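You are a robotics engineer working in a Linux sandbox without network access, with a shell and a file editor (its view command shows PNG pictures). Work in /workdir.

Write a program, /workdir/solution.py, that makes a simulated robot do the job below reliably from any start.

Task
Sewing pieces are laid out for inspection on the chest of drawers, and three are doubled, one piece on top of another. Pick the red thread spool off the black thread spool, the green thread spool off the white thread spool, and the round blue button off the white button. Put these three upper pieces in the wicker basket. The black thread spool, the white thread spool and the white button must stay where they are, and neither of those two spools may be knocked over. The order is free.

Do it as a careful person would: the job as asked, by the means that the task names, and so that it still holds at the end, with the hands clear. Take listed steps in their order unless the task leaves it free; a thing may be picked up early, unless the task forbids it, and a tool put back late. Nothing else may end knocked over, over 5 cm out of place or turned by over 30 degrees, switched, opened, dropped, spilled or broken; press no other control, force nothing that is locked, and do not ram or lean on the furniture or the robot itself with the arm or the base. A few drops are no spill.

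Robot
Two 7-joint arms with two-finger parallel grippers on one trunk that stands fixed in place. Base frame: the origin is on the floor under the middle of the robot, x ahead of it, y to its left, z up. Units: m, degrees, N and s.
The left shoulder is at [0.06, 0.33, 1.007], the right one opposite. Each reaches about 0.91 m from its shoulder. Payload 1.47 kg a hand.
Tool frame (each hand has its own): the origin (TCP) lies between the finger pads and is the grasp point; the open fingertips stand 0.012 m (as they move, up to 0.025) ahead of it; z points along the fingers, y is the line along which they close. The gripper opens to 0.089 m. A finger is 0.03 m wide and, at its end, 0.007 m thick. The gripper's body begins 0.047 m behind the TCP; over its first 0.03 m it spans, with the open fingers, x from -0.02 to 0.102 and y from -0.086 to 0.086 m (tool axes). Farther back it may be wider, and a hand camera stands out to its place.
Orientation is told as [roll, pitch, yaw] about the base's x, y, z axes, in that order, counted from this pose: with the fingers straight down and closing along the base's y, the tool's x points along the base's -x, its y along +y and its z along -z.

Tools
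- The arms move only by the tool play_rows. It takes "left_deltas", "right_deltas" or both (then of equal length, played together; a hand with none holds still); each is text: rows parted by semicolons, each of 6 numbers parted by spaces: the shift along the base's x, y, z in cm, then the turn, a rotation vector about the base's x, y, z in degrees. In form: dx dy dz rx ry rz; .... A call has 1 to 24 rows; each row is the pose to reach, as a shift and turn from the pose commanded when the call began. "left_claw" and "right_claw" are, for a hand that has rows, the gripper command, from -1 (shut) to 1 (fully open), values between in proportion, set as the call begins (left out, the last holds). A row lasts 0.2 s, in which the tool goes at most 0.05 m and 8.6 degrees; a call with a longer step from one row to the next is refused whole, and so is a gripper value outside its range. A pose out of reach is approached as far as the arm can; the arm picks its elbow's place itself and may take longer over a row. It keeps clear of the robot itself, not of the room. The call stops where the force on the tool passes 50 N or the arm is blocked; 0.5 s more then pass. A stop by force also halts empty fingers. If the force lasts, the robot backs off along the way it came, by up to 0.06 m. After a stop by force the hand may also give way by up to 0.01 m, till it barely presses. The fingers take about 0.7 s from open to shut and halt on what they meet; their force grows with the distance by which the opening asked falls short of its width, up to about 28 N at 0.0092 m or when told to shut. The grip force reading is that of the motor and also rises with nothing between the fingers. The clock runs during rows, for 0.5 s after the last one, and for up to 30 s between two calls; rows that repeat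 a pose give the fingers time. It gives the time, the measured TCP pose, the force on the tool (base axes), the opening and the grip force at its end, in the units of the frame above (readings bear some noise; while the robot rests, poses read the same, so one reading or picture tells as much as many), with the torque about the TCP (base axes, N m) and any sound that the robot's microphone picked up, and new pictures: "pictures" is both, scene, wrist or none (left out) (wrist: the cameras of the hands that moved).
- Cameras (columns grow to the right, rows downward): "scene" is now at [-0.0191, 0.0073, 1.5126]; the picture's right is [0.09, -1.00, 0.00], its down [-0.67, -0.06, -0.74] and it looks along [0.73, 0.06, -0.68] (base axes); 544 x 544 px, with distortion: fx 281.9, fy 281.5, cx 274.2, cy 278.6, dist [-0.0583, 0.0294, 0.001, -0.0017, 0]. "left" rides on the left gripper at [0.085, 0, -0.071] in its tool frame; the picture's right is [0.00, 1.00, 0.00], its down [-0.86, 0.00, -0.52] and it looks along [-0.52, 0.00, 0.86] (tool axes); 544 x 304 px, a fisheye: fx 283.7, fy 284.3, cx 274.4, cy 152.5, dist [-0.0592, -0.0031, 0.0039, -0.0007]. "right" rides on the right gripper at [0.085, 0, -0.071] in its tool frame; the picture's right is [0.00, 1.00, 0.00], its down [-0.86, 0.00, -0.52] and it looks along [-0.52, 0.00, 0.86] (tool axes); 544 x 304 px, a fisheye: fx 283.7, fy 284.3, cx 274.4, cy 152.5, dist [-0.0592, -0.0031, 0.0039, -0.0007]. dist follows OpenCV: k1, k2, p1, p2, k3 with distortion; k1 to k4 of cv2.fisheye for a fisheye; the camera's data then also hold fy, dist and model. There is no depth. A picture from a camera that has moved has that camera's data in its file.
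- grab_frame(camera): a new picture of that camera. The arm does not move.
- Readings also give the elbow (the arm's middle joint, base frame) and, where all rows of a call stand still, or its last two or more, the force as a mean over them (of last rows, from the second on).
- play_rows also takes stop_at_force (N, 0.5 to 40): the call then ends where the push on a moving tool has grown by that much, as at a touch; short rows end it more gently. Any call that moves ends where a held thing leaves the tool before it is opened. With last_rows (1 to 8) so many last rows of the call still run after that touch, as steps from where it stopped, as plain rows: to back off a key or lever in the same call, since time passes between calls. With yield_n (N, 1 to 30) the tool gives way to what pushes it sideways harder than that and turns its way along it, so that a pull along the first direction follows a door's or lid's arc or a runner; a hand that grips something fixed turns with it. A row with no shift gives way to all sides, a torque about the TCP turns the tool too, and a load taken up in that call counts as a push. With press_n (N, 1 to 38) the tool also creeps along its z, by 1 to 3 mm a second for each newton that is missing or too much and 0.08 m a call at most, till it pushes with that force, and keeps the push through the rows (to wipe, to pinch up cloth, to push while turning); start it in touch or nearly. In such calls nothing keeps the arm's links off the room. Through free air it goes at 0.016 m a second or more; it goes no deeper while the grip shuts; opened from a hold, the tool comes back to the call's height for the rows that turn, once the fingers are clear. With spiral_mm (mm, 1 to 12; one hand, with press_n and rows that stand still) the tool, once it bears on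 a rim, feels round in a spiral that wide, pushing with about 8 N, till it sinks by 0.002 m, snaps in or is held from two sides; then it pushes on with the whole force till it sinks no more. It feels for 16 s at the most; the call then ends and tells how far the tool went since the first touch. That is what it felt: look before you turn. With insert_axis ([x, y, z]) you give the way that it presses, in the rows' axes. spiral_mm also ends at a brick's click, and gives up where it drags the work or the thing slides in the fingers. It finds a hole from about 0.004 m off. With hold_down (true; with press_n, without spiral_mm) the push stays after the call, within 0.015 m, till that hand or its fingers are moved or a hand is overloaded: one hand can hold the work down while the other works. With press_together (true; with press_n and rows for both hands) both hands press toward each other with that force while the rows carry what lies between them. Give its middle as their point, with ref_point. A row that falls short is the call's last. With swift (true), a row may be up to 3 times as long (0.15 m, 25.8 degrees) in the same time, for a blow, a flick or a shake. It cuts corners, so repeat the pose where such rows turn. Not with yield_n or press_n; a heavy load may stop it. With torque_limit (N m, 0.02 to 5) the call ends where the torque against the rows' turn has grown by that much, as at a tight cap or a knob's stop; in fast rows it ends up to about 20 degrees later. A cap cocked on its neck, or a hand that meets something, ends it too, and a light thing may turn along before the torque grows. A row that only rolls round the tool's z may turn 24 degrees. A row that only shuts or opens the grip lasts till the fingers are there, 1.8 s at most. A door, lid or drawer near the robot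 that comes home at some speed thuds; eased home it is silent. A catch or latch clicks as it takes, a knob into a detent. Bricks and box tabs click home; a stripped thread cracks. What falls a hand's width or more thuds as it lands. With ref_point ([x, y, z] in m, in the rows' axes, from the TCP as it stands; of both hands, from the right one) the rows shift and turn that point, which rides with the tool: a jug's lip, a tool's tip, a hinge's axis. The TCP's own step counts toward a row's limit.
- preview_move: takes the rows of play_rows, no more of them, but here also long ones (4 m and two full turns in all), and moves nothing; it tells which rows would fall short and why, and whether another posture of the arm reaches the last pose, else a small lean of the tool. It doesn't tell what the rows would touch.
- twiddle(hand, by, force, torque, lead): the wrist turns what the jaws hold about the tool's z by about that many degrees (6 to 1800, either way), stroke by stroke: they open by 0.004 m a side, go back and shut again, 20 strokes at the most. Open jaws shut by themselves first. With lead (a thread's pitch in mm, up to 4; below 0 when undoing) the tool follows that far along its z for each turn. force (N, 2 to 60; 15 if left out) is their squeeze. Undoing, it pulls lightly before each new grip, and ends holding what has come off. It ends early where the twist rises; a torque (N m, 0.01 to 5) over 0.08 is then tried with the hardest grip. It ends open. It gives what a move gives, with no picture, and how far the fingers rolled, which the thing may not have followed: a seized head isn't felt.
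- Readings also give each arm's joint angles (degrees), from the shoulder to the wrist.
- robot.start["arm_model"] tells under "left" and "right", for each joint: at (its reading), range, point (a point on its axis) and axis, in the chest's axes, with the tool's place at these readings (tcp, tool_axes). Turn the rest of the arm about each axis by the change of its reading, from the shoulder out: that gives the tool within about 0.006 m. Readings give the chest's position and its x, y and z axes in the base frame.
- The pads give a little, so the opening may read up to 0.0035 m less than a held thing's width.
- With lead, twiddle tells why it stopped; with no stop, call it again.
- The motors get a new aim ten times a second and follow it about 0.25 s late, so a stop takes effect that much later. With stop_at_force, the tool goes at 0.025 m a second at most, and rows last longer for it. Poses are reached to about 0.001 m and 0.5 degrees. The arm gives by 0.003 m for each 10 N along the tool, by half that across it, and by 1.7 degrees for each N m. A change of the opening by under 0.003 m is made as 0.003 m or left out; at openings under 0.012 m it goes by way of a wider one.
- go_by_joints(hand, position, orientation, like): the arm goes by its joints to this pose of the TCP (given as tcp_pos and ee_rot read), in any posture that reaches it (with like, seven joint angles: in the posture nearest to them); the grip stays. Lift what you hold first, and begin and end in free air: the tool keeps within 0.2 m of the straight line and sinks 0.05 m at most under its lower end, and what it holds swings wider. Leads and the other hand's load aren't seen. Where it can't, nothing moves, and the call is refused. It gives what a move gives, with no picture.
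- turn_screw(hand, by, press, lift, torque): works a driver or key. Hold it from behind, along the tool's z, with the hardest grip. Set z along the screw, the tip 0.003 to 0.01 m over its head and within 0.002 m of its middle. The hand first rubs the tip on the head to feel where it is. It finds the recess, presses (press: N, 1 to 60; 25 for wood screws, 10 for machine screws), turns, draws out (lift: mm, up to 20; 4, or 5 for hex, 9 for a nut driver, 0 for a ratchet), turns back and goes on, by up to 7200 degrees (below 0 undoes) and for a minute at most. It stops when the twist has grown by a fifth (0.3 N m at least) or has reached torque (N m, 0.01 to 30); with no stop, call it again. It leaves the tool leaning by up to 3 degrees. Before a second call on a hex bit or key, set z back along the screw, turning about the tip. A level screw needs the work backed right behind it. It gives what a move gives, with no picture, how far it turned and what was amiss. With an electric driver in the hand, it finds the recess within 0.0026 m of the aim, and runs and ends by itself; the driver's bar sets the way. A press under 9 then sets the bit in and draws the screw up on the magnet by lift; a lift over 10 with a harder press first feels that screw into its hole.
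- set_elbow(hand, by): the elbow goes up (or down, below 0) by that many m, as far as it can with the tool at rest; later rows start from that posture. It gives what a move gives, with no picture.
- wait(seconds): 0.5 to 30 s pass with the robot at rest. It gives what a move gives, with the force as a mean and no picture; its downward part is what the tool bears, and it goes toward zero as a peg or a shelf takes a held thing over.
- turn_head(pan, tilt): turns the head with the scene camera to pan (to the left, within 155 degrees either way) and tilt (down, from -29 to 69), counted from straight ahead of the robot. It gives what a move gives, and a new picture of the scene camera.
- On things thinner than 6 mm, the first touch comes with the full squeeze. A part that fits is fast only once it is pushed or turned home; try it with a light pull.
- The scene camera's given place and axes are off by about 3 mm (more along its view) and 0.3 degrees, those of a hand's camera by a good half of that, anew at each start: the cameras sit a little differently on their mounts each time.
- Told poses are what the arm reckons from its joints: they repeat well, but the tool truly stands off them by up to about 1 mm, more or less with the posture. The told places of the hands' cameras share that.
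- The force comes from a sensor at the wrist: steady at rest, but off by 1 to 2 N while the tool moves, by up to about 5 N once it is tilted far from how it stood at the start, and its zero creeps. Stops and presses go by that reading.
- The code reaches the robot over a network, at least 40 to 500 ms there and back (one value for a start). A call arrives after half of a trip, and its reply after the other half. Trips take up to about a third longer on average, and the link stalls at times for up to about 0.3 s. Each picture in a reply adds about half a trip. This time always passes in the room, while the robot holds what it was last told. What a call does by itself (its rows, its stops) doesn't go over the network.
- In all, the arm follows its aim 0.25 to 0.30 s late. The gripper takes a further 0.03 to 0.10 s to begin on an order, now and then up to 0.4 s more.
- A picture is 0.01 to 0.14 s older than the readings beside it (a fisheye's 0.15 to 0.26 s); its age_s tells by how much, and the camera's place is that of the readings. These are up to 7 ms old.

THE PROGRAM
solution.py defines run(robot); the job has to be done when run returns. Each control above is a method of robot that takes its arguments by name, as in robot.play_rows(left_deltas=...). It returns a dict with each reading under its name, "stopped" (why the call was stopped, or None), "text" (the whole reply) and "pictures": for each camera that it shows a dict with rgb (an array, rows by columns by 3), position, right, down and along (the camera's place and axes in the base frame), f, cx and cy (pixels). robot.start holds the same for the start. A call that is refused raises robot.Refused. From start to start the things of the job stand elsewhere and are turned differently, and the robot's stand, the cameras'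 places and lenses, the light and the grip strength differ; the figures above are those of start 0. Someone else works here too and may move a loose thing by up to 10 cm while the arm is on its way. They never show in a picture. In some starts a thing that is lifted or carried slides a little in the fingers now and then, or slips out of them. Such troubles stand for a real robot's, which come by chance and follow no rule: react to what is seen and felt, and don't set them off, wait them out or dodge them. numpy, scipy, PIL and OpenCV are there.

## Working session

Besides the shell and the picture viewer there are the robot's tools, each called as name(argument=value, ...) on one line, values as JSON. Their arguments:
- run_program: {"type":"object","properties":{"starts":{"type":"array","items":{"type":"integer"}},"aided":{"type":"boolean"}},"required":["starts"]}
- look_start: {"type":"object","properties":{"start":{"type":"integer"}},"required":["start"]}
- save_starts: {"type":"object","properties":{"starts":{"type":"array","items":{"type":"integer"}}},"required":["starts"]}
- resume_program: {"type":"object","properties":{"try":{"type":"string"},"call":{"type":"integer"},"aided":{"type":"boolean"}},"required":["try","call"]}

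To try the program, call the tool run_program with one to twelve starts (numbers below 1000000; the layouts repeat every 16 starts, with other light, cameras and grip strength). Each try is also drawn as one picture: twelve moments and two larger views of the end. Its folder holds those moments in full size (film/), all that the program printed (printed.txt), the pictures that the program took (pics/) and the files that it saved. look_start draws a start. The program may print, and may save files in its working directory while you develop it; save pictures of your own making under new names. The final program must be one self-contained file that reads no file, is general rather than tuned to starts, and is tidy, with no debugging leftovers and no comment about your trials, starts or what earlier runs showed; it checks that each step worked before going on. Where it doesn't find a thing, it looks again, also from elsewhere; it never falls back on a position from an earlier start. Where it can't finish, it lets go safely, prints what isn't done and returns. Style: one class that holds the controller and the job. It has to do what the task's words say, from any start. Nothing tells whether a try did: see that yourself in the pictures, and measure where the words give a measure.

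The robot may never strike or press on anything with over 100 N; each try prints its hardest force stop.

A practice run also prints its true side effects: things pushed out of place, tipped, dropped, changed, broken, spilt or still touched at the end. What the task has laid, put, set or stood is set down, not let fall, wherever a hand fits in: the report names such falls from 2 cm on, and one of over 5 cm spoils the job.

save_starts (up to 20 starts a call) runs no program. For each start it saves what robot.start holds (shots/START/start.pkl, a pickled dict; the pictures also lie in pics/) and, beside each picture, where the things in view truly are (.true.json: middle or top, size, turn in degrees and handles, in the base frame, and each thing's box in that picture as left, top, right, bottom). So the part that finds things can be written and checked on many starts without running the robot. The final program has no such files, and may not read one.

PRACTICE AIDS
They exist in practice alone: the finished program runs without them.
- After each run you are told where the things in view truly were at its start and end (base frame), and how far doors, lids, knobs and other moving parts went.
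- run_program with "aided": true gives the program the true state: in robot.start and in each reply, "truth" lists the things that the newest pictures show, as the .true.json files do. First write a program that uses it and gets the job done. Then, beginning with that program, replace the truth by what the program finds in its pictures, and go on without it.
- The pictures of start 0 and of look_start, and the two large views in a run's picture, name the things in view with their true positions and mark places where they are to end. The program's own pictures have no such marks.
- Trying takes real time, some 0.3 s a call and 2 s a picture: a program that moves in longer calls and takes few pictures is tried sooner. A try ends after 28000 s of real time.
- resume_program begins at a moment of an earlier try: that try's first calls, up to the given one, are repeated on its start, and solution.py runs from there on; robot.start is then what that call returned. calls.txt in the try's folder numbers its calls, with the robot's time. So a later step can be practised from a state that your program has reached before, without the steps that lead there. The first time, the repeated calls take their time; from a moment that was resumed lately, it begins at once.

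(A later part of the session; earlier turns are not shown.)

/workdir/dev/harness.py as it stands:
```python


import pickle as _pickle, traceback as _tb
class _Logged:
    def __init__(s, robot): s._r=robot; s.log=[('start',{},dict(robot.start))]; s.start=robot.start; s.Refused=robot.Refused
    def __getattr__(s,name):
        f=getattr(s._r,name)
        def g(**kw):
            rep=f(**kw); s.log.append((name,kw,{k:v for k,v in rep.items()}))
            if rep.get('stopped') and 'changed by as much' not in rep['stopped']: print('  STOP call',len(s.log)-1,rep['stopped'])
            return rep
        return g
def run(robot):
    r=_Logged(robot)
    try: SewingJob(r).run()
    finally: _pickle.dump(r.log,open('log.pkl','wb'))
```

```bash
cd /workdir && wc -l dev/job.py dev/harness.py && cat dev/job.py | sed -n 1,420p
```

```text
  626 dev/job.py
   16 dev/harness.py
  642 total
"""Lifts the upper piece off three doubled sewing pieces and sets each down in the wicker basket.

A hand's pose is (x, y, z, heading, tilt): its fingers lean from straight down by `tilt` degrees
toward `heading`, they close level, and the hand's camera rides on the far, upper side.
"""
import itertools

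import cv2
import numpy as np
from scipy.optimize import minimize
from scipy.spatial.transform import Rotation

# The furniture and the things of the job (m).
TOP = 0.95
CHEST_X, CHEST_Y = (0.46, 0.94), (-0.60, 0.40)
SHELF_FRONT, SHELF_UNDERSIDE = 0.70, 1.385
SPOOL_RADIUS, SPOOL_HEIGHT = 0.014, 0.043
BUTTON_RADIUS, BUTTON_HEIGHT = 0.011, 0.0035
BASKET_RIM, BASKET_BASE = (0.130, 0.090), (0.110, 0.070)
RIM_LEVEL, PEG_LEVEL = TOP + 0.080, TOP + 0.018
NAMES = {"blue": "blue button", "red": "red thread spool", "green": "green thread spool"}

# The robot.
FULL_OPENING = 0.0888
FINGER_HALF_WIDTH = 0.015
WRIST_LENGTH, WRIST_OFFSET, ARM_LENGTH = 0.247, 0.076, 0.640
FINGERS_DOWN = np.diag([-1.0, 1.0, -1.0])
PARK = {"left": (0.46, 0.33, 1.22, -35, 68), "right": (0.46, -0.37, 1.22, 32, 68)}
TRAVEL_LEVEL = RIM_LEVEL + 0.058

ROUNDS = 12


class SewingJob:
    def __init__(self, robot):
        self.robot = robot
        self.state = robot.start
        chest = np.array(robot.start["chest position"])
        self.shoulders = {hand: chest + robot.start["arm_model"][hand]["point"][0] for hand in PARK}
        self.cast = {}
        self.views = []
        self.basket = None
        self.places = {}
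        self.lower = {}
        self.load = None

    # ------------------------------------------------------------------ the job

    def run(self):
        self.unfold()
        todo = list(NAMES)
        for _ in range(ROUNDS):
            try:
                if self.load is None:
                    todo = self.survey()
                    found = [colour for colour in todo if colour in self.places]
                    if not found:
                        break
                    self.pick(found[0])
                self.put_in_basket()
            except (RuntimeError, self.robot.Refused) as setback:
                print(f"Setback: {setback}")
                self.withdraw()
        for colour in todo:
            print(f"Not done: the {NAMES[colour]} is not seen in the basket.")

    def survey(self):
        """Finds the basket and the three pieces; returns the pieces that are not in the basket."""
        self.move_hands(PARK, opening=FULL_OPENING, pictures="both")
        self.basket = self.find_basket(self.views[-3:])
        if self.basket is None:
            raise RuntimeError("the basket is not found")
        self.places = {}
        for viewpoint in [None] + self.viewpoints():
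            if viewpoint:
                self.look_from(*viewpoint)
            for colour in NAMES.keys() - self.places.keys():
                place = self.locate(colour)
                if place is not None:
                    self.places[colour] = place
            if len(self.places) == len(NAMES):
                break
        print("survey", self.state["time"], self.basket.round(3), {k: v.round(4) for k, v in self.places.items()})
        return [colour for colour in NAMES if colour not in self.places or not self.in_basket(self.places[colour])]

    def viewpoints(self):
        """Hand poses for looking into the basket and over the rest of the chest."""
        heading = self.bearing("left", self.basket)
        poses = []
        for turn in (0, 35, -35):
            over = np.array([*self.basket[:2], RIM_LEVEL + 0.10, heading + turn, 45])
            poses.append(("left", self.shifted(over, back=0.08)))
        return poses

    def look_from(self, hand, pose):
        self.move(hand, pose, pictures="wrist")

    def pick(self, colour):
        piece = self.piece_at(colour, self.places[colour])
        hand, grasp = self.plan_grasp(piece)
        print("pick", colour, hand, grasp.round(3))
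        other = "right" if hand == "left" else "left"
        self.move(other, PARK[other])
        self.move(hand, self.hover(grasp), opening=piece["opening"], pictures="wrist")
        grasp = self.aim(piece, grasp, self.views[-1], 0.018)
        self.move(hand, self.shifted(grasp, up=0.02 if colour == "blue" else 0), step=0.02, pictures="wrist")
        grasp = self.aim(piece, grasp, self.views[-1], 0.008)
        if colour == "blue":
            self.feel_button_height(hand, piece, grasp)
        else:
            self.move(hand, grasp, step=0.005)
        self.views = []
        self.grip(hand, piece["width"] - 0.012)
        self.load = dict(piece, hand=hand, grasp=grasp)
        self.check_load()
        if piece["stacked"]:
            self.lower[colour] = piece["face"] - [0, 0, piece["height"]]
        self.move(hand, self.shifted(grasp, up=0.015), step=0.005)
        self.move(hand, self.hover(grasp), step=0.02, pictures="wrist")
        self.views = []
        self.check_load()

    def feel_button_height(self, hand, piece, grasp):
        """Touches the chest astride the button and rises so that only the blue one lies between the pads."""
        expected = TOP + self.finger_depth(grasp[4], piece["opening"])
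        self.move(hand, self.at_level(grasp, expected + 0.010), step=0.01)
        if not self.touch_down(hand, expected - 0.005, 2.5):
            raise RuntimeError("the fingers did not reach the chest")
        touched = self.pose(hand)[2]
        print("touch", round(touched - expected, 4))
        if abs(touched - expected) > 0.002:
            raise RuntimeError("the fingers met something beside the button")
        level = grasp[2] + touched - expected + 0.0002
        for _ in range(3):
            self.move(hand, self.at_level(grasp, level))
            if abs(self.pose(hand)[2] - level) < 0.0003:
                break

    def put_in_basket(self):
        load, hand = self.load, self.load["hand"]
        for _ in range(4):
            planned_for = self.basket
            drop = self.plan_drop(hand, load, load["grasp"][4])[1]
            self.move(hand, self.at_level(drop, TRAVEL_LEVEL), step=0.03, pictures="wrist")
            self.check_load()
            seen = self.find_basket(self.views[-1:])
            if seen is None:
                raise RuntimeError("the basket is not where it was seen")
            self.basket = seen
            change = seen - planned_for
            if np.hypot(*change[:2]) < 0.008 and abs((change[2] + 90) % 180 - 90) < 5:
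                break
        else:
            raise RuntimeError("the basket is not where it was seen")
        print("drop", drop.round(3), self.basket.round(3))
        self.views = []
        if self.touch_down(hand, drop[2] + 0.012, 3.0, step=0.005) and self.pose(hand)[2] > drop[2] + 0.02:
            raise RuntimeError("the hand met something on the way into the basket")
        touched = self.touch_down(hand, drop[2] - 0.012, 1.5)
        print("set down", touched, round(self.pose(hand)[2] - drop[2], 4))
        self.check_load()
        self.grip(hand, load["width"] + 0.014)
        self.load = None
        self.move(hand, self.at_level(drop, TRAVEL_LEVEL), step=0.02, pictures="wrist")

    def check_load(self):
        load = self.load
        if abs(self.state[load["hand"] + "_gripper_width"] - load["width"] + 0.001) > 0.0045:
            self.load = None
            self.views = []
            raise RuntimeError(f"the {NAMES[load['colour']]} is not between the fingers")

    def withdraw(self):
        """Brings low hands up to where they pass over everything."""
        for hand in PARK:
            pose = self.pose(hand)
            if pose[2] < TRAVEL_LEVEL - 0.005:
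                self.play({hand: self.at_level(pose, TRAVEL_LEVEL)}, step=0.02)
        if self.load:
            try:
                self.check_load()
            except RuntimeError as setback:
                print(f"Setback: {setback}")
        self.views = []

    # ------------------------------------------------------------------ planning

    def piece_at(self, colour, place):
        """Describes the piece at this place: its upper face, its size and the opening to take it with."""
        if colour == "blue":
            radius, height, stacked, opening = BUTTON_RADIUS, BUTTON_HEIGHT, colour not in self.lower, 0.034
        else:
            radius, height, stacked, opening = SPOOL_RADIUS, SPOOL_HEIGHT, place[2] > TOP + SPOOL_HEIGHT, 0.050
        face = np.array([*place[:2], TOP + height * (2 if stacked else 1)])
        return dict(colour=colour, face=face, radius=radius, height=height, width=2 * radius,
                    stacked=stacked, opening=opening)

    def grasp_pose(self, piece, heading, tilt):
        pose = np.array([*piece["face"], heading, tilt])
        if piece["colour"] != "blue":
            return self.shifted(pose, up=-0.005)
        sin, cos = np.sin(np.radians(tilt)), np.cos(np.radians(tilt))
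        ahead = self.finger_reach(piece["width"])
        edge = piece["face"][2] - piece["height"] + 0.0009
        to_corner = np.clip((edge - TOP - 0.0005) / max(sin, 1e-6), 0.005, FINGER_HALF_WIDTH)
        corner = max(edge - to_corner * sin, TOP + 0.0005)
        pose[2] = corner + self.finger_depth(tilt, piece["width"])
        return self.shifted(pose, back=ahead * sin - (FINGER_HALF_WIDTH - to_corner) * cos)

    def hover(self, grasp):
        return self.shifted(self.at_level(grasp, TRAVEL_LEVEL), back=0.03 if grasp[4] > 25 else 0)

    def plan_grasp(self, piece):
        """The hand and pose that take the piece with the most room and can also bring it into the basket."""
        obstacles = self.obstacles(without=piece["colour"])
        tilts, liked = (range(0, 21, 4), 4) if piece["colour"] == "blue" else (range(20, 56, 5), 35)
        best = None
        for hand in PARK:
            options = []
            for turn, tilt in itertools.product(range(-45, 46, 15), tilts):
                grasp = self.grasp_pose(piece, self.bearing(hand, piece["face"]) + turn, tilt)
                spare = min(self.spare_reach(hand, pose) for pose in (self.shifted(grasp, up=0.015), self.hover(grasp)))
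                if spare > 0:
                    room = self.room(grasp, piece["opening"], obstacles)
                    options.append((self.cost(room, spare, turn) + abs(tilt - liked) / (5 if liked < 10 else 10), grasp))
            if options:
                cost, grasp = min(options, key=lambda option: option[0])
                cost += self.plan_drop(hand, piece, grasp[4])[0] + (2 if hand == "right" else 0)
                print("   ", hand, round(cost, 2), grasp.round(3))
                if best is None or cost < best[0]:
                    best = cost, hand, grasp
        if best is None or not np.isfinite(best[0]):
            raise RuntimeError(f"no hand can bring the {NAMES[piece['colour']]} to the basket")
        return best[1:]

    def plan_drop(self, hand, piece, grasp_tilt):
        """The cost and the pose of the best place to set the piece down in the basket."""
        obstacles = self.obstacles(without=piece["colour"])
        others = [place for colour, place in self.places.items() if colour != piece["colour"]]
        options = []
        for along, across in itertools.product((-0.06, -0.045, -0.025, 0, 0.025, 0.045, 0.06), (-0.03, 0, 0.03)):
            spot = self.from_basket(self.basket, np.array([along, across]))
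            if any(np.hypot(*(spot - place[:2])) < 0.035 for place in others):
                continue
            if piece["colour"] == "blue":
                spot_cost = np.hypot(along, across) / 0.05
            else:
                beyond = np.hypot(*(spot - self.shoulders[hand][:2])) - np.hypot(*(self.basket[:2] - self.shoulders[hand][:2]))
                spot_cost = abs(abs(along) - 0.05) / 0.04 + (0.06 - beyond) / 0.08
            for turn, tilt in itertools.product((-30, -15, 0, 15, 30), range(10, 51, 5)):
                lean = np.radians(grasp_tilt - tilt)
                hang = 0 if piece["colour"] == "blue" else (SPOOL_HEIGHT - 0.005) * np.cos(lean) + SPOOL_RADIUS * abs(np.sin(lean))
                level = PEG_LEVEL + max(hang, self.finger_depth(tilt, piece["width"]))
                pose = np.array([*spot, level, self.bearing(hand, spot) + turn, tilt])
                pose = self.shifted(pose, back=-SPOOL_HEIGHT * np.sin(lean) if hang else 0.01)
                spare = self.spare_reach(hand, self.at_level(pose, TRAVEL_LEVEL))
                if spare > 0:
                    options.append((spot_cost + self.cost(1, spare, turn) + (np.degrees(lean) / (12 if hang else 25)) ** 2, pose))
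        best = np.inf, None
        for cost, pose in sorted(options, key=lambda option: option[0]):
            if cost >= best[0]:
                break
            room = min(self.room(pose, piece["width"] + 0.014, obstacles),
                       self.room(self.at_level(pose, TRAVEL_LEVEL), piece["width"], obstacles))
            cost += self.cost(room, 1, 0)
            if cost < best[0]:
                best = cost, pose
        return best

    @staticmethod
    def cost(room, spare, turn):
        if room < 0.003:
            return np.inf
        return (max(0.022 - room, 0) / 0.005) ** 2 + (max(0.025 - spare, 0) / 0.015) ** 2 + (turn / 30) ** 2

    def obstacles(self, without):
        """Points on the basket's walls, the spools and the shelf."""
        points = [self.basket_outline(self.basket, share, inset)
                  for share in np.linspace(0.3, 1, 8) for inset in (0, 0.012)]
        tops = [place + [0, 0, SPOOL_HEIGHT / 2] for colour, place in self.places.items() if colour not in (without, "blue")]
        tops += [face for colour, face in self.lower.items() if colour != "blue"]
        angles = np.linspace(0, 2 * np.pi, 12, endpoint=False)
        for top in tops:
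            for level in np.arange(top[2], TOP, -0.01):
                points.append(np.c_[top[0] + 0.016 * np.cos(angles), top[1] + 0.016 * np.sin(angles), np.full(12, level)])
        points.append(np.array([[x, y, SHELF_UNDERSIDE] for x in (SHELF_FRONT, SHELF_FRONT + 0.04)
                                for y in np.arange(*CHEST_Y, 0.02)]))
        return np.vstack(points)

    def hand_boxes(self, opening):
        """One half of the hand as boxes (least and greatest corner) in its tool frame."""
        half, tip = opening / 2, self.finger_reach(opening)
        return np.array([
            [(-0.015, half, tip - 0.015), (0.015, half + 0.007, tip)],  # fingertip
            [(-0.016, half, tip - 0.040), (0.016, half + 0.014, tip - 0.015)],  # finger
            [(-0.018, half, tip - 0.056), (0.018, half + 0.025, tip - 0.040)],  # knuckle
            [(-0.020, 0, tip - 0.066), (0.020, half + 0.040, tip - 0.056)],  # linkage
            [(-0.020, 0, tip - 0.100), (0.020, half + 0.052, tip - 0.066)],  # linkage
            [(-0.038, 0, -0.160), (0.038, 0.054, -0.062)],  # body
            [(-0.060, 0, -0.125), (-0.030, 0.020, -0.078)],  # box on its back
            [(0.030, 0, -0.125), (0.110, 0.020, -0.047)],  # camera
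            [(-0.045, 0, -0.290), (0.045, 0.060, -0.150)],  # wrist
            [(-0.120, 0, -0.295), (0, 0.070, -0.200)],  # end of the forearm
            [(-0.015, 0, -0.035), (0.015, half, 0.020)],  # between the fingers
        ])

    def room(self, pose, opening, obstacles):
        """The least distance between the hand and the obstacles."""
        boxes = self.hand_boxes(opening)
        local = (obstacles - pose[:3]) @ self.tool_axes(pose)
        local[:, 1] = np.abs(local[:, 1])
        gaps = np.maximum(np.maximum(boxes[:, :1] - local, local - boxes[:, 1:]), 0)
        return np.sqrt((gaps ** 2).sum(axis=2).min())

    def spare_reach(self, hand, pose):
        along = self.tool_axes(pose)[:, 2]
        arm = pose[:3] - WRIST_LENGTH * along - self.shoulders[hand]
        across = np.linalg.norm(np.cross(arm, along))
        return ARM_LENGTH - np.hypot(arm @ along, across - WRIST_OFFSET)

    def bearing(self, hand, point):
        x, y = point[:2] - self.shoulders[hand][:2]
        return np.degrees(np.arctan2(y, x))

    @staticmethod
    def finger_reach(opening):
        """How far the fingertips stand ahead of the TCP: they swing on 5 cm links."""
        return np.sqrt(0.05 ** 2 - (opening / 2 - 0.01) ** 2) - 0.0249

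    def finger_depth(self, tilt, opening):
        """How far the fingers' lowest corner lies under the TCP."""
        tilt = np.radians(tilt)
        return self.finger_reach(opening) * np.cos(tilt) + FINGER_HALF_WIDTH * np.sin(tilt)

    @staticmethod
    def shifted(pose, back=0.0, up=0.0):
        heading = np.radians(pose[3])
        return pose + [-back * np.cos(heading), -back * np.sin(heading), up, 0, 0]

    @staticmethod
    def at_level(pose, level):
        return np.array([*pose[:2], level, *pose[3:]])

    @staticmethod
    def tool_axes(pose):
        heading, tilt = np.radians(pose[3:])
        ahead, up = np.array([np.cos(heading), np.sin(heading), 0]), np.array([0, 0, 1.0])
        x, z = ahead * np.cos(tilt) + up * np.sin(tilt), ahead * np.sin(tilt) - up * np.cos(tilt)
        return np.column_stack([x, [ahead[1], -ahead[0], 0], z])

    # ------------------------------------------------------------------ seeing

    def develop(self, camera, picture):
        """Adds log colour ratios to a picture, balanced by the colour that this camera gives the chest top."""
        logs = np.log(cv2.GaussianBlur(picture["rgb"].astype(np.float32), (0, 0), 0.7) + 6)
        red, blue = logs[..., 0] - logs[..., 1], logs[..., 2] - logs[..., 1]
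        if camera not in self.cast:
            grid = np.array(list(itertools.product(np.arange(*CHEST_X, 0.01), np.arange(*CHEST_Y, 0.01), [TOP])))
            pixels = self.project(picture, grid)
            a, b = self.sample(red, pixels), self.sample(blue, pixels)
            wood = (a > 0.35) & (a + b > 0.15)
            self.cast[camera] = (np.median(a[wood]) - 0.59, np.median(b[wood]) + 0.24) if wood.sum() > 200 else (0, 0)
        return dict(picture, camera=camera, logs=logs, red=red - self.cast[camera][0], blue=blue - self.cast[camera][1])

    @staticmethod
    def lens(view):
        matrix = np.array([[view["f"], 0, view["cx"]], [0, view["fy"], view["cy"]], [0, 0, 1.0]])
        return matrix, np.array(view["dist"], float), np.array([view["right"], view["down"], view["along"]], float)

    def project(self, view, points):
        matrix, distortion, axes = self.lens(view)
        local = (np.reshape(points, (-1, 1, 3)) - view["position"]) @ axes.T
        local[..., 2] = np.maximum(local[..., 2], 1e-3)
        model = cv2.fisheye if view["model"] == "fisheye" else cv2
        pixels = model.projectPoints(local, np.zeros(3), np.zeros(3), matrix, distortion)[0]
        return pixels.reshape(np.shape(points)[:-1] + (2,))

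    def ray(self, view, pixel):
        matrix, distortion, axes = self.lens(view)
        model = cv2.fisheye if view["model"] == "fisheye" else cv2
        direction = np.append(model.undistortPoints(np.array([[pixel]], float), matrix, distortion), 1) @ axes
        return direction / np.linalg.norm(direction)

    @staticmethod
    def sample(image, pixels):
        return cv2.remap(image, pixels[None].astype(np.float32), None, cv2.INTER_LINEAR)[0]

    @staticmethod
    def colour_mask(view, colour):
        red, blue = view["red"], view["blue"]
        if colour == "red":
            return red > 0.95
        if colour == "green":
            return (red < -0.12) & (blue < -0.25)
        return (blue - red > 0.25) & (blue > 0.12)

    def sightings(self, view, colour):
        """The patches of a colour in a view, as (camera position, direction, solid angle)."""
        mask = self.colour_mask(view, colour).astype(np.uint8)
        mask = cv2.morphologyEx(mask, cv2.MORPH_CLOSE, np.ones((3, 3), np.uint8))
        _, _, stats, centres = cv2.connectedComponentsWithStats(mask)
        return [(np.array(view["position"]), self.ray(view, centre), area / view["f"] ** 2)
                for area, centre in zip(stats[1:, cv2.CC_STAT_AREA], centres[1:]) if area >= 8]

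    @staticmethod
    def meeting_point(sightings):
        projectors = [np.eye(3) - np.outer(direction, direction) for _, direction, _ in sightings]
        return np.linalg.solve(sum(projectors), sum(p @ s[0] for p, s in zip(projectors, sightings)))

    def locate(self, colour):
        """Where patches of the piece's colour and size in two or more views meet over the chest, or None."""
        if colour == "blue":
            levels, largest, wanted = (TOP - 0.006, PEG_LEVEL + 0.02), 650e-6, 170e-6
        else:
            levels, largest, wanted = (TOP + 0.009, TOP + 2 * SPOOL_HEIGHT), 1500e-6, 330e-6
        seen = [self.sightings(view, colour) for view in self.views]

        def match(point, sighting):
            origin, direction, angle = sighting
            distance = (point - origin) @ direction
```

```bash
cd /workdir && sed -n 420,900p dev/job.py; cat dev/harness.py; cat dev/cam.py; cat dev/truth.py
```

```text
            distance = (point - origin) @ direction
            miss, area = np.linalg.norm(point - origin - distance * direction), angle * distance ** 2
            return (miss, area) if miss < 0.008 + 0.005 * distance and wanted / 4 < area < largest else None

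        best = 0, None
        for first, second in itertools.combinations(seen, 2):
            for pair in itertools.product(first, second):
                if abs(pair[0][1] @ pair[1][1]) > np.cos(np.radians(12)):
                    continue
                point = self.meeting_point(pair)
                if not (self.over_chest(point) and all(match(point, sighting) for sighting in pair)):
                    continue
                support = [sighting for view in seen for sighting in view if match(point, sighting)]
                misses, areas = np.array([match(point, sighting) for sighting in support]).T
                point = self.meeting_point(support)
                score = np.sum(1 - misses / 0.02)
                if levels[0] < point[2] < levels[1] and areas.max() > wanted and score > best[0]:
                    best = score, point
        return best[1]

    @staticmethod
    def over_chest(point):
        return CHEST_X[0] < point[0] < CHEST_X[1] and CHEST_Y[0] < point[1] < CHEST_Y[1]

    def find_disc(self, view, guess, radius, span):
        """The centre of the best level circle of this radius near the guess, and the share of it that is an edge."""
        cell = 0.0005
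        reach = int((span + radius + 0.003) / cell)
        steps = np.arange(-reach, reach + 1) * cell
        grid = guess + np.dstack([*np.meshgrid(steps, steps, indexing="ij"), np.zeros((len(steps),) * 2)])
        patch = cv2.remap(view["logs"], self.project(view, grid).astype(np.float32), None, cv2.INTER_LINEAR,
                          borderMode=cv2.BORDER_REPLICATE)
        size = 2 * int(span / cell) + 1

        def window(distance, angle):
            row, column = (reach - size // 2 + np.round(distance / cell * np.array([np.cos(angle), np.sin(angle)]))).astype(int)
            return patch[row:row + size, column:column + size]

        steps_out = np.array([np.linalg.norm(window(radius - 0.001, angle) - window(radius + 0.001, angle), axis=2)
                              for angle in np.linspace(0, 2 * np.pi, 48, endpoint=False)])
        score = np.tanh(steps_out / 0.6).mean(axis=0)
        index = np.array(np.unravel_index(score.argmax(), score.shape))
        return guess + [*(index - size // 2) * cell, 0], score.max()

    def aim(self, piece, grasp, view, span):
        """Measures the piece's upper face in a close view and returns the grasp moved onto it."""
        face, score = self.find_disc(view, piece["face"], piece["radius"], span)
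        print("    aim", self.state["time"], face.round(4), round(float(score), 2))
        if score < 0.4:
            raise RuntimeError(f"the {NAMES[piece['colour']]} is not where it was seen")
        piece["face"] = face
        return self.grasp_pose(piece, *grasp[3:])

    @staticmethod
    def from_basket(basket, local):
        cos, sin = np.cos(np.radians(basket[2])), np.sin(np.radians(basket[2]))
        return basket[:2] + local @ np.array([[cos, sin], [-sin, cos]])

    def basket_outline(self, basket, share=1.0, inset=0.0):
        """Points round the basket's wall, at a share of its height."""
        half = np.array(BASKET_BASE) + share * np.subtract(BASKET_RIM, BASKET_BASE) - inset
        angles = np.linspace(0, 2 * np.pi, 96, endpoint=False)
        circle = np.c_[np.cos(angles), np.sin(angles)]
        local = half * circle / (circle ** 10).sum(axis=1, keepdims=True) ** 0.1
        return np.c_[self.from_basket(basket, local), np.full(len(local), TOP + share * (RIM_LEVEL - TOP))]

    def in_basket(self, point):
        outline = self.basket_outline(self.basket, 0.5, 0.005)[:, :2].astype(np.float32)
        return point[2] < RIM_LEVEL - 0.005 and cv2.pointPolygonTest(outline, tuple(point[:2]), False) > 0

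    def wicker(self, view):
        """+1 where a view shows rough, straw-coloured stuff, -1 where something else, 0 behind the fingers."""
        light = view["logs"].mean(axis=2)
        rough = cv2.GaussianBlur(np.abs(light - cv2.GaussianBlur(light, (0, 0), 2.5)), (0, 0), 3) > 0.035
        straw = (cv2.GaussianBlur(view["blue"], (0, 0), 1.2) < -0.33) & (view["red"] > 0.05) & (view["red"] < 0.42)
        disc = cv2.getStructuringElement(cv2.MORPH_ELLIPSE, (9, 9))
        mask = cv2.morphologyEx((straw & rough).astype(np.uint8), cv2.MORPH_CLOSE, disc)
        signs = cv2.morphologyEx(mask, cv2.MORPH_OPEN, disc).astype(np.float32) * 2 - 1
        for corners in view["fingers"]:
            cv2.fillConvexPoly(signs, self.silhouette(view, corners), 0)
        return signs

    def silhouette(self, view, points):
        return cv2.convexHull(np.round(self.project(view, points)).astype(np.int32))

    def find_basket(self, views):
        """The basket's (x, y, turn) whose silhouette covers the wicker in the views best, or None."""
        maps = [self.wicker(view) for view in views]

        def covered(basket):
            """The wicker's and the other things' area within the silhouette, in square metres."""
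            shell = np.vstack([self.basket_outline(basket, share, inset)[::2]
                               for share, inset in ((0, 0), (0.92, 0), (1, 0.005))])
            areas = np.zeros(2)
            for view, signs in zip(views, maps):
                inside = np.zeros(signs.shape, np.uint8)
                cv2.fillConvexPoly(inside, self.silhouette(view, shell), 1)
                shown = signs[inside > 0]
                areas += np.array([np.count_nonzero(shown > 0), np.count_nonzero(shown < 0)]) * view["scale"]
            return areas

        def misfit(basket):
            wicker, other = covered(basket)
            return other - wicker

        seeds = [] if self.basket is None else [self.basket]
        for view, signs in zip(views, maps):
            _, _, stats, centres = cv2.connectedComponentsWithStats((signs > 0).astype(np.uint8))
            view["scale"] = ((view["position"][2] - RIM_LEVEL) / view["along"][2] / view["f"]) ** 2
            for centre in centres[1:][stats[1:, cv2.CC_STAT_AREA] > 800]:
                direction = self.ray(view, centre)
                point = view["position"] + direction * (TOP + 0.05 - view["position"][2]) / direction[2]
                if self.over_chest(point):
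                    seeds += [np.array([*point[:2], turn]) for turn in range(0, 180, 30)]
        fits = [minimize(misfit, seed, method="Nelder-Mead", options=dict(
            initial_simplex=seed + np.vstack([np.zeros(3), np.diag([0.02, 0.02, 12])]), maxfev=90))
            for seed in sorted(seeds, key=misfit)[:3]]
        if not fits:
            return None
        basket = min(fits, key=lambda fit: fit.fun).x
        wicker, other = covered(basket)
        print("    basket", basket.round(4), round(wicker, 4), round(other / (wicker + 1e-9), 3))
        return basket if wicker > 0.015 and other < 0.2 * wicker else None

    # ------------------------------------------------------------------ moving

    def measured_axes(self, hand):
        return Rotation.from_euler("xyz", self.state[hand + "_ee_rot"], degrees=True).as_matrix() @ FINGERS_DOWN

    def pose(self, hand):
        """The measured pose; the heading counts from the side through which the wrist can turn."""
        axes = self.measured_axes(hand)
        heading = np.arctan2(axes[0, 1], -axes[1, 1])
        tilt = np.arctan2(axes[0, 2] * np.cos(heading) + axes[1, 2] * np.sin(heading), -axes[2, 2])
        least = -240 if hand == "left" else -120
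        return np.array([*self.state[hand + "_tcp_pos"], (np.degrees(heading) - least) % 360 + least, np.degrees(tilt)])

    def note(self, reply):
        """Keeps a reply's readings and adds its pictures to the views."""
        self.state = reply
        for camera, picture in reply["pictures"].items():
            view = self.develop(camera, picture)
            view["fingers"] = []
            if camera in PARK:
                axes, tcp = self.measured_axes(camera), np.array(reply[camera + "_tcp_pos"])
                for box, side in itertools.product(self.hand_boxes(reply[camera + "_gripper_width"])[:4], (1, -1)):
                    corners = np.array(list(itertools.product(*box.T))) * [1, side, 1]
                    view["fingers"].append(tcp + corners @ axes.T)
            self.views.append(view)

    def play(self, goals, step=0.04, opening=None, pictures=None, touch=None):
        """Moves the hands straight to their goal poses; returns why they were stopped, or None."""
        while True:
            ways = {hand: np.array(goal) - self.pose(hand) for hand, goal in goals.items()}
            needed = int(np.ceil(max(max(np.linalg.norm(way[:3]) / step, np.linalg.norm(way[3:]) / 7, 1)
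                                     for way in ways.values())))
            count = min(needed, 22)
            arguments = {} if touch is None else {"stop_at_force": touch}
            for hand, way in ways.items():
                start, axes = self.pose(hand), self.measured_axes(hand)
                rows = []
                for share in np.arange(1, count + 1) / needed:
                    turn = Rotation.from_matrix(self.tool_axes(start + share * way) @ axes.T).as_rotvec(degrees=True)
                    rows.append(" ".join(f"{value:.3f}" for value in (*(100 * share * way[:3]), *turn)))
                arguments[hand + "_deltas"] = ";".join(rows + rows[-1:] * (2 if pictures else 1))
                if opening is not None:
                    arguments[hand + "_claw"] = self.claw(opening)
            if pictures and count == needed:
                arguments["pictures"] = pictures
            self.note(self.robot.play_rows(**arguments))
            stuck = all(np.linalg.norm(goals[hand][:3] - self.pose(hand)[:3]) > np.linalg.norm(way[:3]) - step
                        for hand, way in ways.items())
            if self.state["stopped"] or count == needed or stuck:
                return self.state["stopped"]

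    def move_hands(self, goals, **options):
        stopped = self.play(goals, **options)
        if stopped:
            raise RuntimeError(stopped)
        for hand, goal in goals.items():
            error = np.abs(self.pose(hand) - goal)
            if error[:3].max() > 0.004 or error[3:].max() > 3:
                raise RuntimeError(f"the {hand} hand did not get to where it was sent")

    def move(self, hand, goal, **options):
        self.move_hands({hand: goal}, **options)

    def touch_down(self, hand, level, force, step=0.0015):
        """Lowers the hand to a level at most; tells whether it was stopped before."""
        return self.play({hand: self.at_level(self.pose(hand), level)}, step=step, touch=force) is not None

    @staticmethod
    def claw(opening):
        return float(np.clip(2 * opening / FULL_OPENING - 1, -1, 1))

    def grip(self, hand, opening):
        rows = ";".join(["0 0 0 0 0 0"] * 4)
        self.note(self.robot.play_rows(**{hand + "_deltas": rows, hand + "_claw": self.claw(opening)}))

    def unfold(self):
        """Turns the head to the chest and takes the hands apart, halfway round to their working posture."""
        self.move_hands({"left": (0.38, 0.30, 1.24, -100, 0), "right": (0.38, -0.34, 1.24, 100, 0)})
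        self.robot.turn_head(pan=0, tilt=38)


def run(robot):
    SewingJob(robot).run()


import pickle as _pickle, traceback as _tb
class _Logged:
    def __init__(s, robot): s._r=robot; s.log=[('start',{},dict(robot.start))]; s.start=robot.start; s.Refused=robot.Refused
    def __getattr__(s,name):
        f=getattr(s._r,name)
        def g(**kw):
            rep=f(**kw); s.log.append((name,kw,{k:v for k,v in rep.items()}))
            if rep.get('stopped') and 'changed by as much' not in rep['stopped']: print('  STOP call',len(s.log)-1,rep['stopped'])
            return rep
        return g
def run(robot):
    r=_Logged(robot)
    try: SewingJob(r).run()
    finally: _pickle.dump(r.log,open('log.pkl','wb'))
import numpy as np, cv2, pickle, json
def KD(p):
    K=np.array([[p['f'],0,p['cx']],[0,p['fy'],p['cy']],[0,0,1.]])
    return K,np.array(p['dist'],float)
def rot(p): return np.array([p['right'],p['down'],p['along']],float)
def project(p,P):
    P=np.asarray(P,float); sh=P.shape[:-1]
    c=(P.reshape(-1,3)-np.array(p['position']))@rot(p).T
    K,D=KD(p)
    if p['model']=='fisheye':
        r=np.hypot(c[:,0],c[:,1]); th=np.arctan2(r,c[:,2]); t2=th*th
        td=th*(1+t2*(D[0]+t2*(D[1]+t2*(D[2]+t2*D[3]))))
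        s=td/np.maximum(r,1e-9)
        uv=np.c_[K[0,0]*s*c[:,0]+K[0,2],K[1,1]*s*c[:,1]+K[1,2]]
    else:
        uv=cv2.projectPoints(c,np.zeros(3),np.zeros(3),K,D)[0].reshape(-1,2)
    return uv.reshape(sh+(2,))
def rays(p,uv):
    uv=np.asarray(uv,float).reshape(-1,1,2); K,D=KD(p)
    n=(cv2.fisheye.undistortPoints(uv,K,D) if p['model']=='fisheye' else cv2.undistortPoints(uv,K,D)).reshape(-1,2)
    d=np.c_[n,np.ones(len(n))]@rot(p)
    return d/np.linalg.norm(d,axis=1,keepdims=True)
def onplane(p,uv,z):
    d=rays(p,uv); o=np.array(p['position'])
    return o+d*((z-o[2])/d[:,2])[:,None]
def ortho(p,x0,x1,y0,y1,z,res):
    xs=np.arange(x1,x0,-res); ys=np.arange(y1,y0,-res)
    X,Y=np.meshgrid(xs,ys,indexing='ij')
    uv=project(p,np.dstack([X,Y,np.full_like(X,z)])).astype(np.float32)
    return cv2.remap(p['rgb'],uv[...,0],uv[...,1],cv2.INTER_CUBIC)
def load(i): return pickle.load(open(f'/workdir/shots/{i}/start.pkl','rb'))
def tri(obs):
    A=np.zeros((3,3)); b=np.zeros(3)
    for p,uv in obs:
        d=rays(p,[uv])[0]; M=np.eye(3)-np.outer(d,d); A+=M; b+=M@np.array(p['position'])
    return np.linalg.solve(A,b)
def pic(run,n,cam):
    import glob
    d=glob.glob(f'/workdir/runs/{run}*')[0]
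    p=json.load(open(f'{d}/pics/{n:03d}_{cam}.json')); p['rgb']=cv2.imread(f'{d}/pics/{n:03d}_{cam}.png')[...,::-1].copy()
    return p
def save(name,rgb,k=1):
    cv2.imwrite('/workdir/dev/'+name,cv2.resize(np.ascontiguousarray(rgb[...,::-1]),None,fx=k,fy=k,interpolation=cv2.INTER_CUBIC))
import json,numpy as np
def things(i):
    th={}
    for c in ['scene','right','left']:
        for t in json.load(open(f'/workdir/shots/{i}/pics/000_{c}.true.json'))['things']:
            th[(t['name'],tuple(t['centre']))]=t
    sp=sorted([k[1] for k in th if k[0]=='thread spool' and 1<k[1][2]<1.1],key=lambda c:c[1])
    b=[k[1] for k in th if k[0]=='button' and k[1][2]>.954][0]
    k=[t for k,t in th.items() if k[0]=='peg basket'][0]
    return dict(green=np.array(sp[0]),red=np.array(sp[1]),blue=np.array(b),half=np.array(b)+[.022,-.093,-.003],basket=np.array(k['centre'][:2]+[k['yaw']]))
```

```bash
cd /workdir && ls runs/ && cat runs/007_start1/printed.txt | head -40; cat runs/007_start1/calls.txt | cut -c1-160 | head -40; ls runs/007_start1/pics | head -60
```

```text
002_start0
003_start0
004_start0
005_start1
005_start2
007_start0
007_start1
007_start2
007_start4
    basket [ 0.7632  0.1394 80.5829] 0.0544 0.057
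survey 8.5 [ 0.763  0.139 80.583] {'blue': array([ 0.5711, -0.0515,  0.9582]), 'red': array([ 0.6903, -0.0319,  1.0111]), 'green': array([ 0.6895, -0.1316,  1.0113])}
    left 5.6 [  0.568  -0.049   0.979 -36.748   8.   ]
    right inf [ 0.57  -0.053  0.979 43.574  4.   ]
pick blue left [  0.568  -0.049   0.979 -36.748   8.   ]
    aim 14.7 [ 0.5706 -0.0525  0.957 ] 0.68
    aim 16.9 [ 0.5706 -0.053   0.957 ] 0.81
touch 0.0
  STOP call 13 stopped in row 10 (left hand): the held thing left the tool; the commanded pose is now the measured one
Setback: stopped in row 10 (left hand): the held thing left the tool; the commanded pose is now the measured one
Setback: the blue button is not between the fingers
    basket [ 0.7628  0.1393 80.644 ] 0.054 0.066
survey 34.4 [ 0.763  0.139 80.644] {'blue': array([ 0.8893, -0.0707,  0.9742]), 'red': array([ 0.6903, -0.0319,  1.0113]), 'green': array([ 0.6893, -0.1317,  1.0116])}
Setback: no hand can bring the blue button to the basket
    basket [ 0.7624  0.1393 80.7114] 0.0542 0.062
survey 36.3 [ 0.762  0.139 80.711] {'blue': array([ 0.8884, -0.0708,  0.9745]), 'red': array([ 0.6904, -0.0314,  1.011 ]), 'green': array([ 0.6892, -0.1317,  1.0118])}
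Setback: no hand can bring the blue button to the basket
    basket [ 0.7628  0.1393 80.7314] 0.0539 0.068
survey 41.4 [ 0.763  0.139 80.731] {'red': array([ 0.69  , -0.0316,  1.0113]), 'green': array([ 0.6892, -0.1316,  1.0115]), 'blue': array([0.8013, 0.1325, 0.9662])}
    left 10.91 [ 6.900e-01 -3.200e-02  1.031e+00  1.390e-01  3.500e+01]
    right inf [ 6.9000e-01 -3.2000e-02  1.0310e+00  5.5334e+01  3.5000e+01]
pick red left [ 6.900e-01 -3.200e-02  1.031e+00  1.390e-01  3.500e+01]
    aim 45.7 [ 0.691  -0.0326  1.036 ] 0.83
    aim 47.8 [ 0.6895 -0.0326  1.036 ] 0.82
    basket [ 0.7618  0.1375 80.2933] 0.0165 0.125
drop [  0.762   0.114   1.007 -17.137  30.   ] [ 0.762  0.138 80.293]
set down True 0.0023
    basket [ 0.7619  0.1393 80.7006] 0.0534 0.084
survey 70.9 [ 0.762  0.139 80.701] {'blue': array([ 0.8887, -0.0708,  0.974 ]), 'red': array([0.7605, 0.1156, 0.9855]), 'green': array([ 0.6902, -0.1314,  1.01  ])}
Setback: no hand can bring the blue button to the basket
    basket [ 0.7623  0.1391 80.366 ] 0.0528 0.091
survey 72.8 [ 0.762  0.139 80.366] {'blue': array([ 0.8871, -0.0709,  0.9747]), 'red': array([0.7602, 0.1156, 0.9861]), 'green': array([ 0.6896, -0.1317,  1.0115])}
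Setback: no hand can bring the blue button to the basket
    basket [ 0.7627  0.1394 80.6102] 0.0523 0.1
survey 74.6 [ 0.763  0.139 80.61 ] {'blue': array([ 0.8879, -0.0708,  0.9745]), 'red': array([0.7609, 0.1158, 0.9855]), 'green': array([ 0.6894, -0.1316,  1.0113])}
Setback: no hand can bring the blue button to the basket
    basket [ 0.7628  0.1395 80.6048] 0.0523 0.098
survey 76.5 [ 0.763  0.14  80.605] {'blue': array([ 0.8885, -0.0707,  0.9745]), 'red': array([0.7606, 0.1154, 0.9857]), 'green': array([ 0.6892, -0.1317,  1.0117])}
Setback: no hand can bring the blue button to the basket
    basket [ 0.7619  0.1393 80.6158] 0.0529 0.089
1 3.3 s play_rows
2 4.5 s turn_head
3 8.5 s play_rows
4 11.3 s play_rows
5 14.7 s play_rows
6 16.9 s play_rows
7 18.3 s play_rows
8 20.8 s play_rows
9 21.9 s play_rows
10 23.7 s play_rows
11 25.2 s play_rows
12 27.4 s play_rows
13 31.2 s play_rows
14 34.4 s play_rows
15 36.3 s play_rows
16 38.1 s play_rows
17 41.4 s play_rows
18 43.6 s play_rows
19 45.7 s play_rows
20 47.8 s play_rows
21 49.0 s play_rows
22 50.9 s play_rows
23 52.5 s play_rows
24 54.2 s play_rows
25 57.4 s play_rows
26 61.3 s play_rows
27 63.8 s play_rows
28 65.6 s play_rows
29 67.5 s play_rows
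30 70.9 s play_rows
31 72.8 s play_rows
32 74.6 s play_rows
33 76.5 s play_rows
34 78.4 s play_rows
35 80.2 s play_rows
36 82.1 s play_rows
37 85.5 s play_rows
38 88.0 s play_rows
39 91.4 s play_rows
40 93.5 s play_rows
000_left.json
000_left.png
000_right.json
000_right.png
000_scene.json
000_scene.png
002_scene.json
002_scene.png
003_left.json
003_left.png
003_right.json
003_right.png
003_scene.json
003_scene.png
005_left.json
005_left.png
007_left.json
007_left.png
014_left.json
014_left.png
016_left.json
016_left.png
017_left.json
017_left.png
017_right.json
017_right.png
017_scene.json
017_scene.png
018_left.json
018_left.png
018_right.json
018_right.png
018_scene.json
018_scene.png
019_left.json
019_left.png
019_right.json
019_right.png
019_scene.json
019_scene.png
020_left.json
020_left.png
023_left.json
023_left.png
024_left.json
024_left.png
029_left.json
029_left.png
031_left.json
031_left.png
036_left.json
036_left.png
038_left.json
038_left.png
038_right.json
038_right.png
038_scene.json
038_scene.png
039_left.json
039_left.png
```

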